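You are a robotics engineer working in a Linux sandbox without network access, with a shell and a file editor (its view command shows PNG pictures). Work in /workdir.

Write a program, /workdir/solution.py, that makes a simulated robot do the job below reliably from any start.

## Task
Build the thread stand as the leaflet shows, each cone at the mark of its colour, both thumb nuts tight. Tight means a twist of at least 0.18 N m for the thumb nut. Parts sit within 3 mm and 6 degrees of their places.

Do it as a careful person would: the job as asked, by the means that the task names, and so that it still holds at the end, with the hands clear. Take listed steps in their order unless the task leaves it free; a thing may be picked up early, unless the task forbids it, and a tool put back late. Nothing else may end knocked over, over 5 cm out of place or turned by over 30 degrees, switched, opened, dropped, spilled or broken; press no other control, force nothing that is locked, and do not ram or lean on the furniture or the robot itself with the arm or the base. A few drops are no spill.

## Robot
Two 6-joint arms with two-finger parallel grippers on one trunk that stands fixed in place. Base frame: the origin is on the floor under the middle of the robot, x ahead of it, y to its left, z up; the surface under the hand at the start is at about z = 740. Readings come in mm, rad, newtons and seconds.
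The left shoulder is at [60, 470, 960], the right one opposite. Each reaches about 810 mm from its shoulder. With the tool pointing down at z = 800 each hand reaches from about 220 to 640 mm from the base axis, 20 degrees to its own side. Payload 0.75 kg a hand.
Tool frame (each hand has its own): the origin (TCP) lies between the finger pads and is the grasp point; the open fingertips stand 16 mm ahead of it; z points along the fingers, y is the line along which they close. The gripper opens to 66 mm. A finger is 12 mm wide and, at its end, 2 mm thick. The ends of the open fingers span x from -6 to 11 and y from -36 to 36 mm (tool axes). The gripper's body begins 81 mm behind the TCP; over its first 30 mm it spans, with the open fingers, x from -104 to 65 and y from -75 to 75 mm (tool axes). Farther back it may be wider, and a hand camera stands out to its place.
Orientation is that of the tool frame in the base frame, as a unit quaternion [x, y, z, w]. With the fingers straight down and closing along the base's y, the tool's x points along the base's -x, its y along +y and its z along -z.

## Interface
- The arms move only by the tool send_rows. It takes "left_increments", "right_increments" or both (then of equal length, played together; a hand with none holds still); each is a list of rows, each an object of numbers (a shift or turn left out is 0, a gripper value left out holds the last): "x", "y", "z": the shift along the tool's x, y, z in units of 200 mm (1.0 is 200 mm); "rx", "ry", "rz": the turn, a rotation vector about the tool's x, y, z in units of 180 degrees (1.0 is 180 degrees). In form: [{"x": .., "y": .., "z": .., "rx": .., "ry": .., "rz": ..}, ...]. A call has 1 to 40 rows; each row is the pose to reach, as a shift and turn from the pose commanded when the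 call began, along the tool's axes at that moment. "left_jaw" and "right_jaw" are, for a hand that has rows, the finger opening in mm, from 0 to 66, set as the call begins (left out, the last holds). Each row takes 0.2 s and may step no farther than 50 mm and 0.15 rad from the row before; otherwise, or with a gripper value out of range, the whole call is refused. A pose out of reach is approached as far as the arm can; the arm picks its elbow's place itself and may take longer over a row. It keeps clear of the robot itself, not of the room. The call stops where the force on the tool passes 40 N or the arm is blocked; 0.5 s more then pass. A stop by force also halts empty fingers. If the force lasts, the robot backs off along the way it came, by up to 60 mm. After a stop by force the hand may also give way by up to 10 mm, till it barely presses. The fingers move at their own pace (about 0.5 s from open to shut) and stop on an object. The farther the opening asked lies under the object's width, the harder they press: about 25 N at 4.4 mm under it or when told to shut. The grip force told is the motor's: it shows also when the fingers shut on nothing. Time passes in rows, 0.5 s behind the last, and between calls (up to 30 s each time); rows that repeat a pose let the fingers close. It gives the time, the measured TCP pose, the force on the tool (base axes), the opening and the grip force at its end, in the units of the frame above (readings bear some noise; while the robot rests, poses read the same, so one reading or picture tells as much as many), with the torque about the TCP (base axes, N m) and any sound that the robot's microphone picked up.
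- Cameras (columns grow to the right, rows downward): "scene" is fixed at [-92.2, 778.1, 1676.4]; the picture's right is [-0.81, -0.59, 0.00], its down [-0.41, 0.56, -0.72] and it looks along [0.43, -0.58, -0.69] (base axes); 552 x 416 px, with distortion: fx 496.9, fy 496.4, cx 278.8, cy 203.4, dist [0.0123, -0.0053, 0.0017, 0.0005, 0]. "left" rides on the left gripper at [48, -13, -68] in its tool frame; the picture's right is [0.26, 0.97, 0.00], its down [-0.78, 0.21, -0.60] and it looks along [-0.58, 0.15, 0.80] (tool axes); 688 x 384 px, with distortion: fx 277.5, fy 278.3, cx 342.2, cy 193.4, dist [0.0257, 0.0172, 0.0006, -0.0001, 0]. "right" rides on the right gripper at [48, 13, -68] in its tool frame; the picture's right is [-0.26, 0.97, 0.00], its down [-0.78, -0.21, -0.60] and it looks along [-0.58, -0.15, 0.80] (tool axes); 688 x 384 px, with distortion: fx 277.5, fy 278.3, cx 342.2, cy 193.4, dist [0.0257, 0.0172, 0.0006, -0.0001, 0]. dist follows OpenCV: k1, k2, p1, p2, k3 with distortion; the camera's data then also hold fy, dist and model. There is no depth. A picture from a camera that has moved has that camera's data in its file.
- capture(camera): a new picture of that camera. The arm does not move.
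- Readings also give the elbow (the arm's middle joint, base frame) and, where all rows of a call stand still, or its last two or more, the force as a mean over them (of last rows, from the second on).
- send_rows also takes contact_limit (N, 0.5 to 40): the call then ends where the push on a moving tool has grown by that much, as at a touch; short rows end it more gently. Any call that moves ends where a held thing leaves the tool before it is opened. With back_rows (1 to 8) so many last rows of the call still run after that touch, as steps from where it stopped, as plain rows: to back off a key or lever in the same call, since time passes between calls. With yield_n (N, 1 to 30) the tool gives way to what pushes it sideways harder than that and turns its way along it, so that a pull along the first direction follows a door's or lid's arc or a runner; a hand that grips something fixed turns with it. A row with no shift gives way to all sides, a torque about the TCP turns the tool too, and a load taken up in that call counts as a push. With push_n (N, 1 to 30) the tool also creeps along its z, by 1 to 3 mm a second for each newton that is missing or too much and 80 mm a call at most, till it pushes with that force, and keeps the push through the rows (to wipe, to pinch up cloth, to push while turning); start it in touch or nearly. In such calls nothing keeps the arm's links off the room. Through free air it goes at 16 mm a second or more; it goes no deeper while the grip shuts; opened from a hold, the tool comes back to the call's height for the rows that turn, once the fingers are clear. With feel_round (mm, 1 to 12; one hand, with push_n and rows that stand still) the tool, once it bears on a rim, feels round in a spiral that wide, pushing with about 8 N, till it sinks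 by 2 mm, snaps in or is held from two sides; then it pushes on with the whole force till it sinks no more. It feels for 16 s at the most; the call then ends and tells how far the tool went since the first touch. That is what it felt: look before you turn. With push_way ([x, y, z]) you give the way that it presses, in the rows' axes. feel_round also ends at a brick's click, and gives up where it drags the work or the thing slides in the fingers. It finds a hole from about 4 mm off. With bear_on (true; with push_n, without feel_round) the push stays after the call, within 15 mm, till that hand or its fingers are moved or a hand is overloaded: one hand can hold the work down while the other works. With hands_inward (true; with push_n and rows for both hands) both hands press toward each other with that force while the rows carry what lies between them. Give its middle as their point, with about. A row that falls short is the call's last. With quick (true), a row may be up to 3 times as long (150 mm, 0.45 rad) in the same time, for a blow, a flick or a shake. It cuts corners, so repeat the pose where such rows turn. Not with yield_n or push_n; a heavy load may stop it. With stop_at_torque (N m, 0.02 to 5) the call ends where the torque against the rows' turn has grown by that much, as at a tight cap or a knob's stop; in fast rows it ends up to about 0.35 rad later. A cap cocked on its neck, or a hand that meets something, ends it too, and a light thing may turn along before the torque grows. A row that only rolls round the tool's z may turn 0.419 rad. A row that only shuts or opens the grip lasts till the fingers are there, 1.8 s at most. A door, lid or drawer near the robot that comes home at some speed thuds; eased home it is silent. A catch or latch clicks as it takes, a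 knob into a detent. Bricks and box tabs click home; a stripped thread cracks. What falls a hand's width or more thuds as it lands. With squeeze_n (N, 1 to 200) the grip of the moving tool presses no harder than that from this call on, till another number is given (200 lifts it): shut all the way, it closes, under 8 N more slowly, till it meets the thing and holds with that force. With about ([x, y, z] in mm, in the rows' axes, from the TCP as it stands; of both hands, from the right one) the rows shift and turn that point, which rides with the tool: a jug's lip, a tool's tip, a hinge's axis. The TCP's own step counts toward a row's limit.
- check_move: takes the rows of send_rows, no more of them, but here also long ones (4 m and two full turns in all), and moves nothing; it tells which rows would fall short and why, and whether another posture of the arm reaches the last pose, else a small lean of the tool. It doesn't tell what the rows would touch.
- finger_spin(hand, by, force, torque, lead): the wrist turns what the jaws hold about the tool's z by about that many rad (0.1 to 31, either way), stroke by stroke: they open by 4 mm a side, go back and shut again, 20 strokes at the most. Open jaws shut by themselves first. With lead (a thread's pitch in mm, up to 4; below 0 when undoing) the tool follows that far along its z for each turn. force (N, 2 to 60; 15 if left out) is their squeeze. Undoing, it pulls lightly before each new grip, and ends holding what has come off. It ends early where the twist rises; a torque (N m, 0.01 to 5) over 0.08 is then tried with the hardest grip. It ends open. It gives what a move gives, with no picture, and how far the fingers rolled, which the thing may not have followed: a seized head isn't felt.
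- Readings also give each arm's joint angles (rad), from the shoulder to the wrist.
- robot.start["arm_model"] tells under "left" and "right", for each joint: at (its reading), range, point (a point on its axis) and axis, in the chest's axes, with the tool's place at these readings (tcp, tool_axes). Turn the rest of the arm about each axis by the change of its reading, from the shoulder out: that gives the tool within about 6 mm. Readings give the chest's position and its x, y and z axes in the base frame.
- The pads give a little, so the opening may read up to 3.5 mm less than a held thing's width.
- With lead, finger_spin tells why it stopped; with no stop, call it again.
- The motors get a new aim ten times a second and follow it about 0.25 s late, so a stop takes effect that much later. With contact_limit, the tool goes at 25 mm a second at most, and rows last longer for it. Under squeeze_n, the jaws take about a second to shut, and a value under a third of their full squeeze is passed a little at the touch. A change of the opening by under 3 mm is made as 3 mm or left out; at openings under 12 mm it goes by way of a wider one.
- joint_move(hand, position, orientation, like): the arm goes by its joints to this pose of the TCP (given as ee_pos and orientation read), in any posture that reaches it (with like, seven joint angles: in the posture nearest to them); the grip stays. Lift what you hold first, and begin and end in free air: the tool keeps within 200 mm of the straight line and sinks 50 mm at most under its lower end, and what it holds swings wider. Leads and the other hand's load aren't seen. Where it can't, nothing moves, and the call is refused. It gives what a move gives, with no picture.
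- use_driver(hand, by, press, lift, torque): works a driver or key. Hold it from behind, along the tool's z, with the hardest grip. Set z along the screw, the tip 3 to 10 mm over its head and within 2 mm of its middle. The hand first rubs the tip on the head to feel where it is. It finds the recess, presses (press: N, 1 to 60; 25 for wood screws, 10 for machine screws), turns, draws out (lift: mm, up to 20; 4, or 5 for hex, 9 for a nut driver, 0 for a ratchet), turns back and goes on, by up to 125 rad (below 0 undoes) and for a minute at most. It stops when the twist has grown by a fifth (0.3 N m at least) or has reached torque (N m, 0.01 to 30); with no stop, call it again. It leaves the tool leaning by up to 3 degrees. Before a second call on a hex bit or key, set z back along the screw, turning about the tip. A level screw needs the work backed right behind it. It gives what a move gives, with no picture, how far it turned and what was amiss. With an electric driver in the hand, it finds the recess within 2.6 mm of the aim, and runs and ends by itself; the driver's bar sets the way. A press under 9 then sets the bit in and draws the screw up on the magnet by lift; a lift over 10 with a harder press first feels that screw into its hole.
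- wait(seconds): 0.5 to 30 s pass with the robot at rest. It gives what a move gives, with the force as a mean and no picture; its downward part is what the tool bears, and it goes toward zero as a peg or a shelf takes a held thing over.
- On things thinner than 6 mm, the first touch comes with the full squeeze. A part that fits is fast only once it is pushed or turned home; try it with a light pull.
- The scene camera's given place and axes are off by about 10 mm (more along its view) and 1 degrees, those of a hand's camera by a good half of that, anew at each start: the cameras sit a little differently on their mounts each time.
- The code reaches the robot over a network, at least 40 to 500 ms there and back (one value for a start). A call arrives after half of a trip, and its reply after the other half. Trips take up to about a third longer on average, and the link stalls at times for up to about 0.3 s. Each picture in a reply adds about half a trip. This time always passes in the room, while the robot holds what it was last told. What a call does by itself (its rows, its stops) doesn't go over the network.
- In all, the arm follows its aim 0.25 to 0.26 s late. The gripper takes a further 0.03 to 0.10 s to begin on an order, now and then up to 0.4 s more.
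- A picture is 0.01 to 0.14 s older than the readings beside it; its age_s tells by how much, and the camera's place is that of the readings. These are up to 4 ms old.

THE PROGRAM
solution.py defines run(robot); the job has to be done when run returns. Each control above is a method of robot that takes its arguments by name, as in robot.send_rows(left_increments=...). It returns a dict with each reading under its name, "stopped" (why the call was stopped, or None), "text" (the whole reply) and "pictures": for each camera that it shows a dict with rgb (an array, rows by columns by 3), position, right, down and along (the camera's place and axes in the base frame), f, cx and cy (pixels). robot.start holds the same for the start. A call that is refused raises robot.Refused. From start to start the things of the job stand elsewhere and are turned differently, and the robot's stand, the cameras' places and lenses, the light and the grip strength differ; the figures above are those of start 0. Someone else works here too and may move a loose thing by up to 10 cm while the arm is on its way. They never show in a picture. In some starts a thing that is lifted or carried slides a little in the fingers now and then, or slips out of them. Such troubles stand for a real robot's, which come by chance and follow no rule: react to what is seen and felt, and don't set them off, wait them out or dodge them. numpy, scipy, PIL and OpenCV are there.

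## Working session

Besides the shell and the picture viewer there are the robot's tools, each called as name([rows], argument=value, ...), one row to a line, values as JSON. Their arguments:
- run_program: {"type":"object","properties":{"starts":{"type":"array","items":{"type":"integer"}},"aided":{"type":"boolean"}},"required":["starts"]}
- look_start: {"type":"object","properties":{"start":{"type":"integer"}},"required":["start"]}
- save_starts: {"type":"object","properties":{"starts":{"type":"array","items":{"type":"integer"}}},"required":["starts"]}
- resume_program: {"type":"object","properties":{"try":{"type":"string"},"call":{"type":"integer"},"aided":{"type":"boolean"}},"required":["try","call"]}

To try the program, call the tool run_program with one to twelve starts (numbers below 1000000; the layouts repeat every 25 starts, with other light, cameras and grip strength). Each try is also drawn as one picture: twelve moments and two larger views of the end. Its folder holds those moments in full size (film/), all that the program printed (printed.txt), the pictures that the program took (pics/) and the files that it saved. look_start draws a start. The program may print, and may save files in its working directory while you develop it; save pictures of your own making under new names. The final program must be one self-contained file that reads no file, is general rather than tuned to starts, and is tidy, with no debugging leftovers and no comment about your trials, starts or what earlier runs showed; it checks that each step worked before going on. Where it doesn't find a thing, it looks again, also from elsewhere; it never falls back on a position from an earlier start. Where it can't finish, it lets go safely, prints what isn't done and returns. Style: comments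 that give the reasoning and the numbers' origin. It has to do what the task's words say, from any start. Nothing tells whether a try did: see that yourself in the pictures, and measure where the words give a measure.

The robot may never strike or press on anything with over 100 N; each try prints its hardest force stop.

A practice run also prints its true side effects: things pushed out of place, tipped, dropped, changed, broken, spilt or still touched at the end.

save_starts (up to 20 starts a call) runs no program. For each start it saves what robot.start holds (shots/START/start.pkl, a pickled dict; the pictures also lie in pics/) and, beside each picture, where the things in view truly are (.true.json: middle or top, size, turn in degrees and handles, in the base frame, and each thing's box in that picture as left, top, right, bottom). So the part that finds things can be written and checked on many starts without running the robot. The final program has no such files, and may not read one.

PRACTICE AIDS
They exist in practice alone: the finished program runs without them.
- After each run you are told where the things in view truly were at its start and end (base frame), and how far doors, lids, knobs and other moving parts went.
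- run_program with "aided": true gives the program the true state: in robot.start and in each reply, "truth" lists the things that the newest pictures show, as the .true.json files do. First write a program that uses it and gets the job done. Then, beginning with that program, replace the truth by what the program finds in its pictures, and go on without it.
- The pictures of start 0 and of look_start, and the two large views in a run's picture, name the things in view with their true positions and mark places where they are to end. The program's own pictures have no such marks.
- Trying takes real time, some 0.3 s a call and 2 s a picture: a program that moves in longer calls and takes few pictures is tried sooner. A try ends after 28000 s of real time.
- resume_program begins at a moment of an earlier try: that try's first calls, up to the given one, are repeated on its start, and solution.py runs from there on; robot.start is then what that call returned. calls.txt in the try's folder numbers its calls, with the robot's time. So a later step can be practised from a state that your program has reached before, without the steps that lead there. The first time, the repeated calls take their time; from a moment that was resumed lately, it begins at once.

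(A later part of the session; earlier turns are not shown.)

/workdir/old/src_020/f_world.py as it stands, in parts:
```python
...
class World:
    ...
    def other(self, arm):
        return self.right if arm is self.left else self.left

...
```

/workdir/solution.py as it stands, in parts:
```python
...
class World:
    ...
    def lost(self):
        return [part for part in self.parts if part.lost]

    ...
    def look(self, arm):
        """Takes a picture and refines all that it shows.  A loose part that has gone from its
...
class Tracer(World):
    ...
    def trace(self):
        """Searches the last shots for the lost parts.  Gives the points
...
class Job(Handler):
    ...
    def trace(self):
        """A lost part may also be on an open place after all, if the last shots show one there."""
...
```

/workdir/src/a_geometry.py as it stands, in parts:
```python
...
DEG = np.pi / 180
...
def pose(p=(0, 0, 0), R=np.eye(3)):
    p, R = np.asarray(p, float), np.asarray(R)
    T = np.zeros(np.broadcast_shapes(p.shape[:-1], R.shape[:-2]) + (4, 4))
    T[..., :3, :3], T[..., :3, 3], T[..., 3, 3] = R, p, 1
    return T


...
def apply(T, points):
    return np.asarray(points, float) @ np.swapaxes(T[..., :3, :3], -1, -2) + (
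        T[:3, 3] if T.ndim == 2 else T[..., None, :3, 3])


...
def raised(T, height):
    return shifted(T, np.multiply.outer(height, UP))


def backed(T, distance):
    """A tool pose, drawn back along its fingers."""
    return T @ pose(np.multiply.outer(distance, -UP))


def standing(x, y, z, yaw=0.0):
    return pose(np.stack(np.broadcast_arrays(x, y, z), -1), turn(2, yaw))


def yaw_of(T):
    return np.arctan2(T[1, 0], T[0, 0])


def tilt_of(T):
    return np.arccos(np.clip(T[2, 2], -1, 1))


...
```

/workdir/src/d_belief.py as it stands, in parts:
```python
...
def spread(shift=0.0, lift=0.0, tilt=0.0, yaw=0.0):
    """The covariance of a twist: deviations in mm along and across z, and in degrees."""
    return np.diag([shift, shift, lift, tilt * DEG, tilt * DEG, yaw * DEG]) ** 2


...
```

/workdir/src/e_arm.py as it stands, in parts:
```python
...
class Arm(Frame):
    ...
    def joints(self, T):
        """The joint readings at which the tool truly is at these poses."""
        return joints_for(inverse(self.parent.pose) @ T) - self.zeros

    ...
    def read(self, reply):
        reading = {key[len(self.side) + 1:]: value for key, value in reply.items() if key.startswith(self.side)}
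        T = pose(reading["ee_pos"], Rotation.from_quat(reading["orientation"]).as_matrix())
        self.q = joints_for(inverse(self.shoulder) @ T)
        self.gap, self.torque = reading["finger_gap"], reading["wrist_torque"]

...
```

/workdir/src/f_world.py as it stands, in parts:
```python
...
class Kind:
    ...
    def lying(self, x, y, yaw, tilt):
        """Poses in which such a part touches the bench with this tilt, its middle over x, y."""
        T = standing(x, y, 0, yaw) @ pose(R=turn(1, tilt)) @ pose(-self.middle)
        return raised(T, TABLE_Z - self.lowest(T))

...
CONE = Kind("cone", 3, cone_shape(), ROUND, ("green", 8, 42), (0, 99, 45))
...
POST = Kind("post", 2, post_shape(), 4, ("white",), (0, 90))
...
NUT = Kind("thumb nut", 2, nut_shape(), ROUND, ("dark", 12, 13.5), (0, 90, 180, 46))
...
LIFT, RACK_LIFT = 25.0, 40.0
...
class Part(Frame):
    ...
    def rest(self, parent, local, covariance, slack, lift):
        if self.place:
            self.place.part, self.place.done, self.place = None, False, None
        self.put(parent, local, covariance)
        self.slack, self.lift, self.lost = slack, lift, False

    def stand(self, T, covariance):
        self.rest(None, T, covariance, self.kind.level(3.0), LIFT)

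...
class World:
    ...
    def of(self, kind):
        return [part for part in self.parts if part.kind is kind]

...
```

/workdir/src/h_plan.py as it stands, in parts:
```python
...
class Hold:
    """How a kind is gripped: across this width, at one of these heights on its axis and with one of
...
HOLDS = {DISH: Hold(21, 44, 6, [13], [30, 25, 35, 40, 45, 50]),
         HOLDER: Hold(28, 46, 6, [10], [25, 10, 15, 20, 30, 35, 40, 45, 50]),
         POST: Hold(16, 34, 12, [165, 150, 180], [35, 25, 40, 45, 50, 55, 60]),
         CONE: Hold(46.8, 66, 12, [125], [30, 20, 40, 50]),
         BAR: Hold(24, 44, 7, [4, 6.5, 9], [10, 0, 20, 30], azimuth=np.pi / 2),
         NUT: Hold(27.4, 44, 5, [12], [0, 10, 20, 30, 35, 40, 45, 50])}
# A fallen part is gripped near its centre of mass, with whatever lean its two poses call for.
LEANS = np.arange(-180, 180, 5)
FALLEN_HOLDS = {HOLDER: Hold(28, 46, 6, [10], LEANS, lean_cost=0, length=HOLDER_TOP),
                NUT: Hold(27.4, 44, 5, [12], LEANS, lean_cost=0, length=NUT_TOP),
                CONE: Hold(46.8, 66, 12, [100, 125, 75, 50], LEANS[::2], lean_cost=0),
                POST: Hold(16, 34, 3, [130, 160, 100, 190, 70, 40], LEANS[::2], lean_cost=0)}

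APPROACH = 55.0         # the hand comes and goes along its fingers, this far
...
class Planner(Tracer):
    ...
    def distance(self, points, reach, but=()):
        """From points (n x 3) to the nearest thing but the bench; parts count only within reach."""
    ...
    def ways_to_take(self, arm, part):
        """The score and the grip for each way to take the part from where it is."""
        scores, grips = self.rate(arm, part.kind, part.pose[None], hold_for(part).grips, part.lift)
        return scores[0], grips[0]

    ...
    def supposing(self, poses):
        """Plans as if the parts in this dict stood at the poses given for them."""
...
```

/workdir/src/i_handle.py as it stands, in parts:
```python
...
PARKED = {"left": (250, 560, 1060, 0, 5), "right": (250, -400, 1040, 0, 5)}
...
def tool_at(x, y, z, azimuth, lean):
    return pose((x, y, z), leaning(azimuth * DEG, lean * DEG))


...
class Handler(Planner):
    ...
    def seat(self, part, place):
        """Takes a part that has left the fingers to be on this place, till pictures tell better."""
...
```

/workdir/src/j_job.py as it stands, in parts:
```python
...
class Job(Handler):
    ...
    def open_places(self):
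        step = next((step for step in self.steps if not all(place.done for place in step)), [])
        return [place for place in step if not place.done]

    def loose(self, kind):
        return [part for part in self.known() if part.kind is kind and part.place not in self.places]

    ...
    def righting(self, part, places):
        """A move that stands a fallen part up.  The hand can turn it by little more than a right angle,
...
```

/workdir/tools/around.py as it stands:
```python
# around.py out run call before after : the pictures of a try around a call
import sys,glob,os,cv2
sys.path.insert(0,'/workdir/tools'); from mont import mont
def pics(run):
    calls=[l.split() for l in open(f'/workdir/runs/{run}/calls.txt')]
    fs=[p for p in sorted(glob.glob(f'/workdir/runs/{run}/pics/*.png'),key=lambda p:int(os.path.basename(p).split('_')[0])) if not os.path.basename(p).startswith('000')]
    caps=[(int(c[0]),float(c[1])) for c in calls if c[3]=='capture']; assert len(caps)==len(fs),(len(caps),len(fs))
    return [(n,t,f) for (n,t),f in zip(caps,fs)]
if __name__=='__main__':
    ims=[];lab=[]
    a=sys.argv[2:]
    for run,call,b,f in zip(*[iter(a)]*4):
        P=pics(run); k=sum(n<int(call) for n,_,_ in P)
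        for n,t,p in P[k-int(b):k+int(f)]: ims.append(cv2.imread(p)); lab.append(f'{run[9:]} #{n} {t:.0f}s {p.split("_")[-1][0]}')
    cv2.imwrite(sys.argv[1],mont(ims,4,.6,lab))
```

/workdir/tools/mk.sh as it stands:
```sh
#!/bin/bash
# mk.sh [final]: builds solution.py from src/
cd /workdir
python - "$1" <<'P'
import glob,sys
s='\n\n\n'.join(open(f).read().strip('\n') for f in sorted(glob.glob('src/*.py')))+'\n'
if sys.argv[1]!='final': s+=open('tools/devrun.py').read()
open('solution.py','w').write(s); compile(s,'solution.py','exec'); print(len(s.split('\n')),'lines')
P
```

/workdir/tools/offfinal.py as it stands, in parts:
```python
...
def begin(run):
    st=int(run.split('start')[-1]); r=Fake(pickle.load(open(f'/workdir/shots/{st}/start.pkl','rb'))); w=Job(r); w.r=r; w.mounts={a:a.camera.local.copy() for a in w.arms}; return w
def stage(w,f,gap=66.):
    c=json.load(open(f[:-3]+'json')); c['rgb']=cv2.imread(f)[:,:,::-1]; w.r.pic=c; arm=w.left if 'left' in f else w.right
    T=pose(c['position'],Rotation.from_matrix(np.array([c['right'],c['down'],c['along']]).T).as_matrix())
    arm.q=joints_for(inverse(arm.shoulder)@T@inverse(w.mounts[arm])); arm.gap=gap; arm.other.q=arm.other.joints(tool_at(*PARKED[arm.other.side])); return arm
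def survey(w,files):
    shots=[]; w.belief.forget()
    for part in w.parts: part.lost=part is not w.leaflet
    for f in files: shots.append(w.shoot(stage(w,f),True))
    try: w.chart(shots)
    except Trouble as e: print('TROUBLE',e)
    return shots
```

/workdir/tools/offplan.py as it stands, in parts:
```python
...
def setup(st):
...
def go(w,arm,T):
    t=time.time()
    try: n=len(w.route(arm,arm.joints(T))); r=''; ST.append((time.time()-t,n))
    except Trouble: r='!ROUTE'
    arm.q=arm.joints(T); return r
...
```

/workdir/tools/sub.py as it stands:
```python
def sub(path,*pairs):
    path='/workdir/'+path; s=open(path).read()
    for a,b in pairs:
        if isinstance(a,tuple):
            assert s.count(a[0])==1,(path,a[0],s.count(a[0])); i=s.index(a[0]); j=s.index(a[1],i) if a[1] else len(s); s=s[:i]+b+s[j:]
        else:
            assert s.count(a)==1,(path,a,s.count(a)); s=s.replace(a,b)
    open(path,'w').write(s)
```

```bash
cd /workdir && cat > /tmp/e.py <<'E'
exec(open('/workdir/tools/sub.py').read())
sub('src/h_plan.py',
('''# A fallen part is gripped near its centre of mass, with whatever lean its two poses call for.
''','''# A fallen part is gripped near its centre of mass, with whatever lean its two poses call for.
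# In a narrow place only an end of it may be within reach: on a cone, 40 is just clear of the skirt.
'''),
('''[100, 125, 75, 50], LEANS[::2]''','''[100, 125, 140, 75, 55, 40], LEANS'''),
('''[130, 160, 100, 190, 70, 40], LEANS[::2]''','''[130, 160, 100, 190, 70, 40], LEANS'''))
E
python /tmp/e.py; cat > /tmp/mc2.py <<'E'
__name__='x'
exec(open('/workdir/tools/offplan.py').read())
k=int(sys.argv[1]); rnd=np.random.default_rng(k); t0=time.time()
while time.time()-t0<500:
    st=int(rnd.integers(0,20)); w=setup(st); kind=[CONE,CONE,POST][int(rnd.integers(3))]; early=kind is CONE and rnd.random()<.4
    done=w.steps[0]+(w.steps[1][1:] if early else w.steps[1])+([] if early or kind is POST else w.steps[2]+w.steps[3])
    for pl in done:
        p=w.loose(pl.kind)[0]; p.stand(pl.pose,spread()); w.seat(p,pl); pl.done=True
    w.nuts_out=True
    c=w.loose(kind)[0]; home=c.pose[:2,3].copy()
    while True:
        xy=home+(w.foot.pose[:2,3]-home)*rnd.uniform(-.1,1)+rnd.normal(0,75,2); T=kind.lying(*xy,rnd.uniform(0,6.28),kind.lies[1]*DEG); b=apply(T,np.vstack([kind.outline,kind.body]))
        if w.distance(b,30,[c]).min()>0 and b[:,0].mean()>260: break
    c.rest(None,T,spread(),spread(),LIFT); s=f'{st} {kind.name} {xy.round()} {yaw_of(T)/DEG:.0f}:'; t=time.time()
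    for _ in range(6):
        if not c.fallen: break
        f=w.righting(c,w.open_places())
        if not f: s+=' none'; w.setbacks+=1; 
        if not f and w.setbacks>1: break
        if not f: continue
        m,pl=f; m.arm.gap=m.hold.opening; m.arm.other.q=m.arm.other.joints(tool_at(*PARKED[m.arm.other.side]))
        s+=f' {m.part.kind.name[:4]}>t{tilt_of(m.goal)/DEG:.0f}h{apply(m.grip,m.hold.pinch)[2]:.0f}sc{m.score:.0f}'+go(w,m.arm,backed(m.part.pose@m.grip,APPROACH)); m.arm.q=m.arm.joints(tool_at(*PARKED[m.arm.side]))
        x,y,_=apply(m.goal,m.part.kind.middle)
        if tilt_of(m.goal)<.5: m.part.stand(standing(*m.goal[:3,3]),spread())
        else: m.part.rest(None,m.goal,spread(),spread(),LIFT)
    print(s,'FAIL' if c.fallen else 'ok','%.0fs'%(time.time()-t),flush=True)
E
export OMP_NUM_THREADS=1; timeout 575 python /tmp/mc2.py 0 > /tmp/a.txt 2>&1 & timeout 575 python /tmp/mc2.py 1 > /tmp/b.txt 2>&1; wait; cat /tmp/a.txt /tmp/b.txt
```

```text
17 cone [596. 344.] 148: cone>t101h100sc10 cone>t2h100sc10 ok 28s
10 cone [578.  61.] 131: cone>t99h55sc2 cone>t2h75sc4 ok 21s
1 post [319. 116.] -119: post>t0h190sc7 ok 0s
0 post [588.  26.] 115: post>t0h130sc11 ok 0s
15 cone [553. 479.] -157: cone>t3h40sc3 ok 4s
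14 post [547. 115.] -76: post>t91h70sc2 post>t0h130sc11 ok 2s
4 cone [538.  38.] 104: cone>t2h140sc10 ok 8s
19 post [623.  -6.] 93: none none FAIL 1s
15 cone [484. 233.] 83: cone>t2h75sc10 ok 6s
14 cone [557. 381.] -10: cone>t2h75sc8 ok 5s
17 post [517. 294.] -11: none none FAIL 3s
19 cone [645. 354.] 23: cone>t0h75sc5 ok 2s
0 cone [619. 299.] 173: cone>t100h100sc8 cone>t1h75sc10 ok 26s
0 post [594.  31.] 64: none none FAIL 1s
15 cone [638. 426.] 54: cone>t100h75sc12 cone>t2h100sc11 ok 65s
13 post [584. 106.] -86: post>t91h130sc10 post>t0h130sc11 ok 4s
4 cone [793. 391.] -105: none none FAIL 32s
14 cone [626. 356.] 145: cone>t100h100sc10 cone>t1h100sc11 ok 30s
2 cone [630. 358.] 169: cone>t102h75sc7 cone>t3h100sc11 ok 30s
3 cone [554. 195.] 93: cone>t3h100sc9 ok 8s
4 cone [649. 383.] -24: cone>t3h100sc4 ok 6s
18 cone [640. 392.] 179: cone>t101h75sc9 cone>t1h100sc11 ok 52s
14 cone [575. 323.] 173: cone>t100h100sc10 cone>t2h100sc10 ok 30s
19 cone [608. 354.] -33: cone>t0h125sc14 cone>t3h100sc11 ok 148s
9 cone [611. 371.] 167: cone>t102h100sc11 cone>t1h100sc11 ok 34s
17 cone [553. 150.] -109: cone>t2h100sc11 ok 8s
15 post [466. 388.] 90: post>t92h130sc9 post>t0h130sc10 ok 5s
12 cone [638. 380.] -147: cone>t102h75sc10 cone>t1h100sc11 ok 25s
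16 cone [595. 330.] -10: cone>t0h75sc3 ok 3s
5 post [606. 188.] -110: none none FAIL 1s
6 cone [540. 220.] -59: cone>t2h75sc9 ok 5s
0 post [506.  80.] -87: none none FAIL 3s
16 cone [278. 154.] -73: cone>t1h55sc5 ok 6s
0 cone [578.  43.] 122: cone>t101h55sc-11 cone>t2h75sc10 ok 26s
13 post [412. 382.] 14: post>t91h40sc9 post>t0h130sc11 ok 6s
9 cone [558. 277.] 21: cone>t101h100sc11 cone>t1h100sc11 ok 37s
19 post [543. 401.] -16: cone>t0h125sc4 post>t0h130sc2 ok 19s
3 cone [654. 493.] 157: cone>t102h140sc4 cone>t2h75sc5 ok 44s
0 cone [553. 353.] -50: cone>t2h100sc5 ok 5s
4 post [343. 140.] 83: post>t0h130sc4 ok 0s
11 post [597.  40.] -69: post>t92h40sc-23 post>t91h40sc-3 post>t0h130sc11 ok 4s
16 cone [714. 354.] 155: cone>t102h55sc6 cone>t2h100sc10 ok 38s
11 post [577. 128.] 123: post>t0h130sc10 ok 1s
15 post [405. 387.] 7: post>t0h160sc2 ok 5s
8 cone [622. 363.] -59: cone>t1h55sc-0 ok 23s
1 cone [643. 391.] 46: cone>t3h75sc4 ok 2s
12 post [529.  43.] 82: post>t0h160sc9 ok 0s
1 cone [743. 438.] 33: cone>t1h140sc10 ok 6s
19 post [588.  64.] 107: post>t0h130sc11 ok 0s
7 post [566. 196.] 118: post>t0h130sc11 ok 0s
7 post [514. 401.] 172: cone>t0h125sc11 post>t0h130sc7 ok 11s
17 cone [561. 438.] -90: cone>t1h40sc7 ok 3s
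18 cone [609. 444.] 20: cone>t2h75sc10 ok 5s
14 cone [615. 345.] -163: cone>t101h100sc11 cone>t0h100sc11 ok 36s
16 cone [534.  21.] 75: cone>t0h125sc10 ok 18s
1 cone [720. 415.] 164: cone>t101h55sc5 cone>t1h100sc11 ok 32s
8 cone [605. 371.] -133: cone>t100h75sc-7 cone>t0h55sc3 ok 52s
12 cone [600. 351.] 2: cone>t2h75sc6 ok 2s
12 cone [557. 376.] -33: cone>t2h55sc7 ok 3s
2 cone [564. 461.] -103: cone>t0h55sc7 ok 3s
10 cone [623. 315.] 18: cone>t1h75sc6 ok 3s
13 cone [640. 512.] 154: cone>t102h40sc1 cone>t3h55sc8 ok 45s
```

```bash
cd /workdir && for d in runs/*; do n=$(grep -c "left the tool" $d/printed.txt 2>/dev/null); [ "${n:-0}" != 0 ] && { echo -n "$(basename $d) $n :"; grep -B3 "left the tool" $d/printed.txt | grep -o -i -E "pick [a-z]+( [a-z]+)?|put [a-z]+( [a-z]+)?" | tr '\n' ';' | cut -c1-120; tail -1 $d/printed.txt | cut -c1-60; }; done; ls runs | wc -l; ls drops | head
```

```text
017_start5 1 :calls 290 sim 631 real 880 cpu 57
017_start7 1 :calls 453 sim 804 real 1185 cpu 66
017_start9 1 :calls 663 sim 1010 real 1651 cpu 79
020_start13 10 :calls 945 sim 1675 real 3390 cpu 195
020_start4 10 :calls 846 sim 1588 real 3026 cpu 114
020_start9 1 :calls 924 sim 1558 real 3081 cpu 146
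022_start15 1 :calls 546 sim 1399 real 2930 cpu 464
023_start17 1 :calls 1017 sim 1939 real 3939 cpu 367
023_start32 1 :calls 980 sim 1858 real 3789 cpu 231
023_start37 1 :calls 1095 sim 2052 real 4065 cpu 310
026_start22 1 :The thread stand is built and both thumb nuts are tight.
026_start58 1 :The thread stand is built and both thumb nuts are tight.
030_start69 2 :The thread stand is built and both thumb nuts are tight.
030_start75 2 :Not done: the left holder, the right post, the left post, th
119
0.pkl
1.pkl
10.pkl
11.pkl
12.pkl
13.pkl
14.pkl
15.pkl
16.pkl
17.pkl
```

```bash
cd /workdir && for d in 017_start5 017_start7 017_start9 020_start9 022_start15 023_start17 023_start32 023_start37; do echo "== $d"; grep -B2 -A4 "left the tool" runs/$d/printed.txt | cut -c1-130; done | head -70; ls runs | sed 's/_start.*//' | uniq -c | tr '\n' ' '
```

```text
== 017_start5
Setback: the dish has been moved
Setback: the left arm was stopped: stopped in row 5 (left hand): the held thing left the tool; the commanded pose is now the measu
Setback: no way is found to bring the left holder
Setback: no way is found to bring the left holder
Setback: no way is found to bring the left holder
Setback: no way is found to bring the left holder
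== 017_start7
Setback: the dish has been moved
Setback: the left arm was stopped: stopped in row 8 (left hand): the held thing left the tool; the commanded pose is now the measu
Setback: the colours of cones and marks are not all seen
Setback: the foot is not found
Setback: the colours of cones and marks are not all seen
Setback: the colours of cones and marks are not all seen
== 017_start9
Setback: the thumb nut does not go down
Setback: the thumb nut does not go down
Setback: the left arm was stopped: stopped in row 6 (left hand): the held thing left the tool; the commanded pose is now the measu
Setback: the cone does not go down
Setback: the cone does not go down
Setback: the cone does not go down
Setback: the cone does not go down
== 020_start9
Setback: the left arm was stopped: stopped in row 5 (left hand): the held thing left the tool; the commanded pose is now the measu
The thread stand is built and both thumb nuts are tight.
calls 924 sim 1558 real 3081 cpu 146
== 022_start15
Setback: row 1 steps farther than a row can; nothing moved
Setback: the left arm was stopped: stopped in row 10 (left hand): the held thing left the tool; the commanded pose is now the meas
Setback: the cone is not found
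Setback: the colours of cones and marks are not all seen
Setback: the colours of cones and marks are not all seen
Setback: the colours of cones and marks are not all seen
== 023_start17
Setback: the left arm fell short: stopped in row 8 (left hand): the held thing left the tool; the commanded pose is now the measur
Setback: the holder has been moved
Setback: the left arm fell short: stopped in row 10 (left hand): the force on the tool passed its limit at 40 N (the readings are 
Setback: the left arm fell short: stopped in row 5 (left hand): the force on the tool passed its limit at 40 N (the readings are f
The thread stand is built and both thumb nuts are tight.
== 023_start32
Setback: the left arm fell short: stopped in row 5 (left hand): the held thing left the tool; the commanded pose is now the measur
The thread stand is built and both thumb nuts are tight.
calls 980 sim 1858 real 3789 cpu 231
== 023_start37
Setback: the right camera does not show the foot
Setback: the left arm fell short: stopped in row 5 (left hand): the held thing left the tool; the commanded pose is now the measur
The thread stand is built and both thumb nuts are tight.
calls 1095 sim 2052 real 4065 cpu 310
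      1 002       1 003       1 004       4 005       3 006       2 007       3 008       1 009       2 010       2 011       3 012       1 013       1 014       1 015       2 016       6 017       6 018       1 019      12 020       2 021      12 022      12 023       1 024      12 025      12 026       1 027       1 028       1 029      12 030 
```

```bash
cd /workdir && cat > /tmp/mc3.py <<'E'
__name__='x'
exec(open('/workdir/tools/offplan.py').read())
k=int(sys.argv[1]); rnd=np.random.default_rng(k); t0=time.time(); N=0; F=[]
base=FALLEN_HOLDS[POST]
while time.time()-t0<200:
    st=int(rnd.integers(0,20)); w=setup(st); kind=POST
    for pl in w.steps[0]+w.steps[1]+(w.steps[2] if rnd.random()<.5 else []):
        p=w.loose(pl.kind)[0]; p.stand(pl.pose,spread()); w.seat(p,pl); pl.done=True
    w.nuts_out=True
    for n,xy in zip(w.of(NUT),((270,-130),(270,-60))): n.stand(standing(*xy,740),spread())
    c=w.loose(kind)[0]; home=c.pose[:2,3].copy()
    while True:
        a=rnd.uniform(0,6.28); xy=home+(w.open_places()[0].pose[:2,3]-home)*rnd.uniform(0,.6)+rnd.normal(0,30,2)+rnd.uniform(40,130)*np.array([np.cos(a),np.sin(a)]); T=kind.lying(*xy,a,90*DEG); b=apply(T,np.vstack([kind.outline,kind.body]))
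        if w.distance(b,30,[c]).min()>0 and b[:,0].mean()>260: break
    c.rest(None,T,spread(),spread(),LIFT); N+=1
    def can(): return max(w.ways_to_take(a,c)[0].max() for a in w.arms)>-np.inf
    if can(): continue
    s=f'{st} {xy.round()} {a/DEG:.0f} foot x {w.foot.pose[0,3]:.0f} rack {w.rack.pose[:2,3].round()}:'
    with w.supposing({p:raised(p.pose,-500) for p in w.loose(CONE)}): s+=f' nocones {can()}'
    with w.supposing({p:raised(p.pose,-500) for p in w.loose(POST) if p is not c}): s+=f' nopost {can()}'
    HOLDS[POST].opening=24; s+=f' narrow {can()}'; HOLDS[POST].opening=34
    FALLEN_HOLDS[POST]=Hold(16,34,3,[130,160,100,190,70,40,12,205],LEANS,lean_cost=0); s+=f' ends {can()}'
    HOLDS[POST].opening=24; s+=f' both {can()}'; HOLDS[POST].opening=34
    FALLEN_HOLDS[POST]=Hold(16,34,3,[130,160,100,190,70,40],LEANS,azimuth=.4,lean_cost=0); r=can()
    FALLEN_HOLDS[POST]=Hold(16,34,3,[130,160,100,190,70,40],LEANS,azimuth=-.4,lean_cost=0); s+=f' roll {r or can()}'; FALLEN_HOLDS[POST]=base
    F.append(s)
print(N,len(F)); print('\n'.join(F[:22])); print({key:sum(f'{key} True' in s for s in F) for key in('nocones','nopost','narrow','ends','both','roll')})
E
export OMP_NUM_THREADS=1; timeout 575 python /tmp/mc3.py 0 > /tmp/a.txt 2>&1 & timeout 575 python /tmp/mc3.py 1 > /tmp/b.txt 2>&1; wait; cat /tmp/a.txt; head -1 /tmp/b.txt; tail -1 /tmp/b.txt
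```

```text
920 147
6 [687. 331.] 1 foot x 423 rack [578. 289.]: nocones False nopost False narrow False ends False both True roll False
0 [683. 342.] 30 foot x 437 rack [576. 246.]: nocones True nopost False narrow True ends False both True roll False
13 [516. 265.] 273 foot x 444 rack [577. 322.]: nocones False nopost False narrow True ends True both True roll False
18 [652. 412.] 17 foot x 429 rack [564. 346.]: nocones True nopost False narrow False ends False both False roll False
6 [693. 331.] 1 foot x 423 rack [578. 289.]: nocones False nopost False narrow False ends False both False roll False
11 [720. 350.] 37 foot x 439 rack [569. 246.]: nocones False nopost False narrow False ends False both True roll False
1 [627. 349.] 13 foot x 448 rack [580. 303.]: nocones False nopost False narrow False ends False both False roll False
12 [509. 163.] 273 foot x 442 rack [569. 260.]: nocones False nopost False narrow False ends False both True roll False
15 [635. 392.] 5 foot x 400 rack [530. 353.]: nocones True nopost False narrow False ends False both False roll False
17 [659. 299.] 9 foot x 430 rack [576. 250.]: nocones False nopost False narrow False ends False both False roll False
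16 [596.  38.] 262 foot x 429 rack [568. 220.]: nocones False nopost False narrow False ends True both True roll False
6 [496. 216.] 266 foot x 423 rack [578. 289.]: nocones False nopost False narrow True ends True both True roll False
19 [586. 154.] 60 foot x 451 rack [580. 253.]: nocones False nopost False narrow False ends False both False roll False
8 [693. 283.] 2 foot x 442 rack [575. 252.]: nocones False nopost False narrow False ends False both False roll False
16 [610.  84.] 253 foot x 429 rack [568. 220.]: nocones False nopost False narrow False ends False both False roll False
7 [523.  68.] 275 foot x 450 rack [580. 353.]: nocones False nopost False narrow False ends True both True roll False
11 [510.  91.] 271 foot x 439 rack [569. 246.]: nocones False nopost False narrow False ends False both False roll False
9 [732. 290.] 2 foot x 429 rack [570. 234.]: nocones False nopost False narrow False ends False both False roll False
10 [576.  44.] 273 foot x 436 rack [570. 206.]: nocones False nopost True narrow False ends False both False roll False
16 [612. 171.] 258 foot x 429 rack [568. 220.]: nocones False nopost False narrow False ends False both False roll False
18 [470. 385.] 177 foot x 429 rack [564. 346.]: nocones True nopost False narrow False ends False both False roll False
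11 [614. 106.] 267 foot x 439 rack [569. 246.]: nocones False nopost False narrow False ends False both False roll False
{'nocones': 48, 'nopost': 6, 'narrow': 28, 'ends': 17, 'both': 43, 'roll': 0}
844 152
{'nocones': 58, 'nopost': 2, 'narrow': 31, 'ends': 26, 'both': 50, 'roll': 0}
```

```bash
cd /workdir && tools/mk.sh final && python -m py_compile solution.py && awk 'length>120' solution.py | wc -l; diff old/solution_026.py solution.py; cp solution.py old/solution_031.py; rm -rf old/src_031; cp -r src old/src_031
cat > /tmp/tr.py <<'E'
exec(open('/workdir/tools/offfinal.py').read())
# the bar through the trace alone
P=pics('030_start76'); w=begin('030_start76'); survey(w,[p[2] for p in P[:8]])
w.bar.lost=w.rests.lost=True
for n,t,f in [P[16],P[18],P[19],P[21],P[20]]:
    w.look(stage(w,f)); a=w.bar.lost; h=w.trace(); print(n,'lost after look',a,'after trace',[p.kind.name for p in w.lost()],len(h),w.bar.pose[:3,3].round(),w.rests.pose[:3,3].round(),flush=True)
E
OMP_NUM_THREADS=1 python /tmp/tr.py
```

```text
2557 lines
0
1079a1080,1081
> # So near the camera, one fit bridges only some millimetres of its mount's error: it starts from all of these.
> MOUNT_SHIFTS = np.array(list(itertools.product((-6, 0, 6), (-5, 0, 5), range(-24, 25, 6))))
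1081a1084
> BAR_ENDS = np.array([(0, y, BAR_TOP) for y in SOCKETS])
1286,1287c1289,1291
<             fit = shot.view.fit(fingers_shape(shot.gap), T, covariance)
<             if fit and fit.support > 0.55:
---
>             fits = [shot.view.fit(fingers_shape(shot.gap), shifted(T, shift), covariance) for shift in MOUNT_SHIFTS]
>             fit = max(filter(None, fits), key=lambda fit: fit.support, default=None)
>             if fit and fit.support > 0.75:      # a fit to the wrong edges of the fingers finds up to 0.7
1407a1412,1414
>             if kinds == [BAR]:      # a piece of it looks the same at each eyelet, so both ends have to be in view
>                 poses = [T for T in poses
>                          if sum(shot.plain(apply(T, BAR_ENDS), self.known()) for shot in shots).all()]
1576c1583,1585
<         if kind.apart(T, level) < 3.5:
---
>         if kind is BAR and not part.strayed:        # it is still on its rests
>             self.restore(part, raised(level, REST_TOP))
>         elif kind.apart(T, level) < 3.5:
1613a1623
> # In a narrow place only an end of it may be within reach: on a cone, 40 is just clear of the skirt.
1617,1618c1627,1628
<                 CONE: Hold(46.8, 66, 12, [100, 125, 75, 50], LEANS[::2], lean_cost=0),
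<                 POST: Hold(16, 34, 3, [130, 160, 100, 190, 70, 40], LEANS[::2], lean_cost=0)}
---
>                 CONE: Hold(46.8, 66, 12, [100, 125, 140, 75, 55, 40], LEANS, lean_cost=0),
>                 POST: Hold(16, 34, 3, [130, 160, 100, 190, 70, 40], LEANS, lean_cost=0)}
41 lost after look True after trace ['bar', 'bar rest'] 0 [315. 117. 754.] [314. 122. 740.]
47 lost after look True after trace ['bar', 'bar rest'] 3 [315. 117. 754.] [314. 122. 740.]
49 lost after look True after trace [] 0 [315. 117. 754.] [315. 116. 740.]
55 lost after look False after trace [] 0 [315. 117. 754.] [315. 116. 740.]
51 lost after look False after trace [] 0 [314. 117. 754.] [315. 116. 740.]
```

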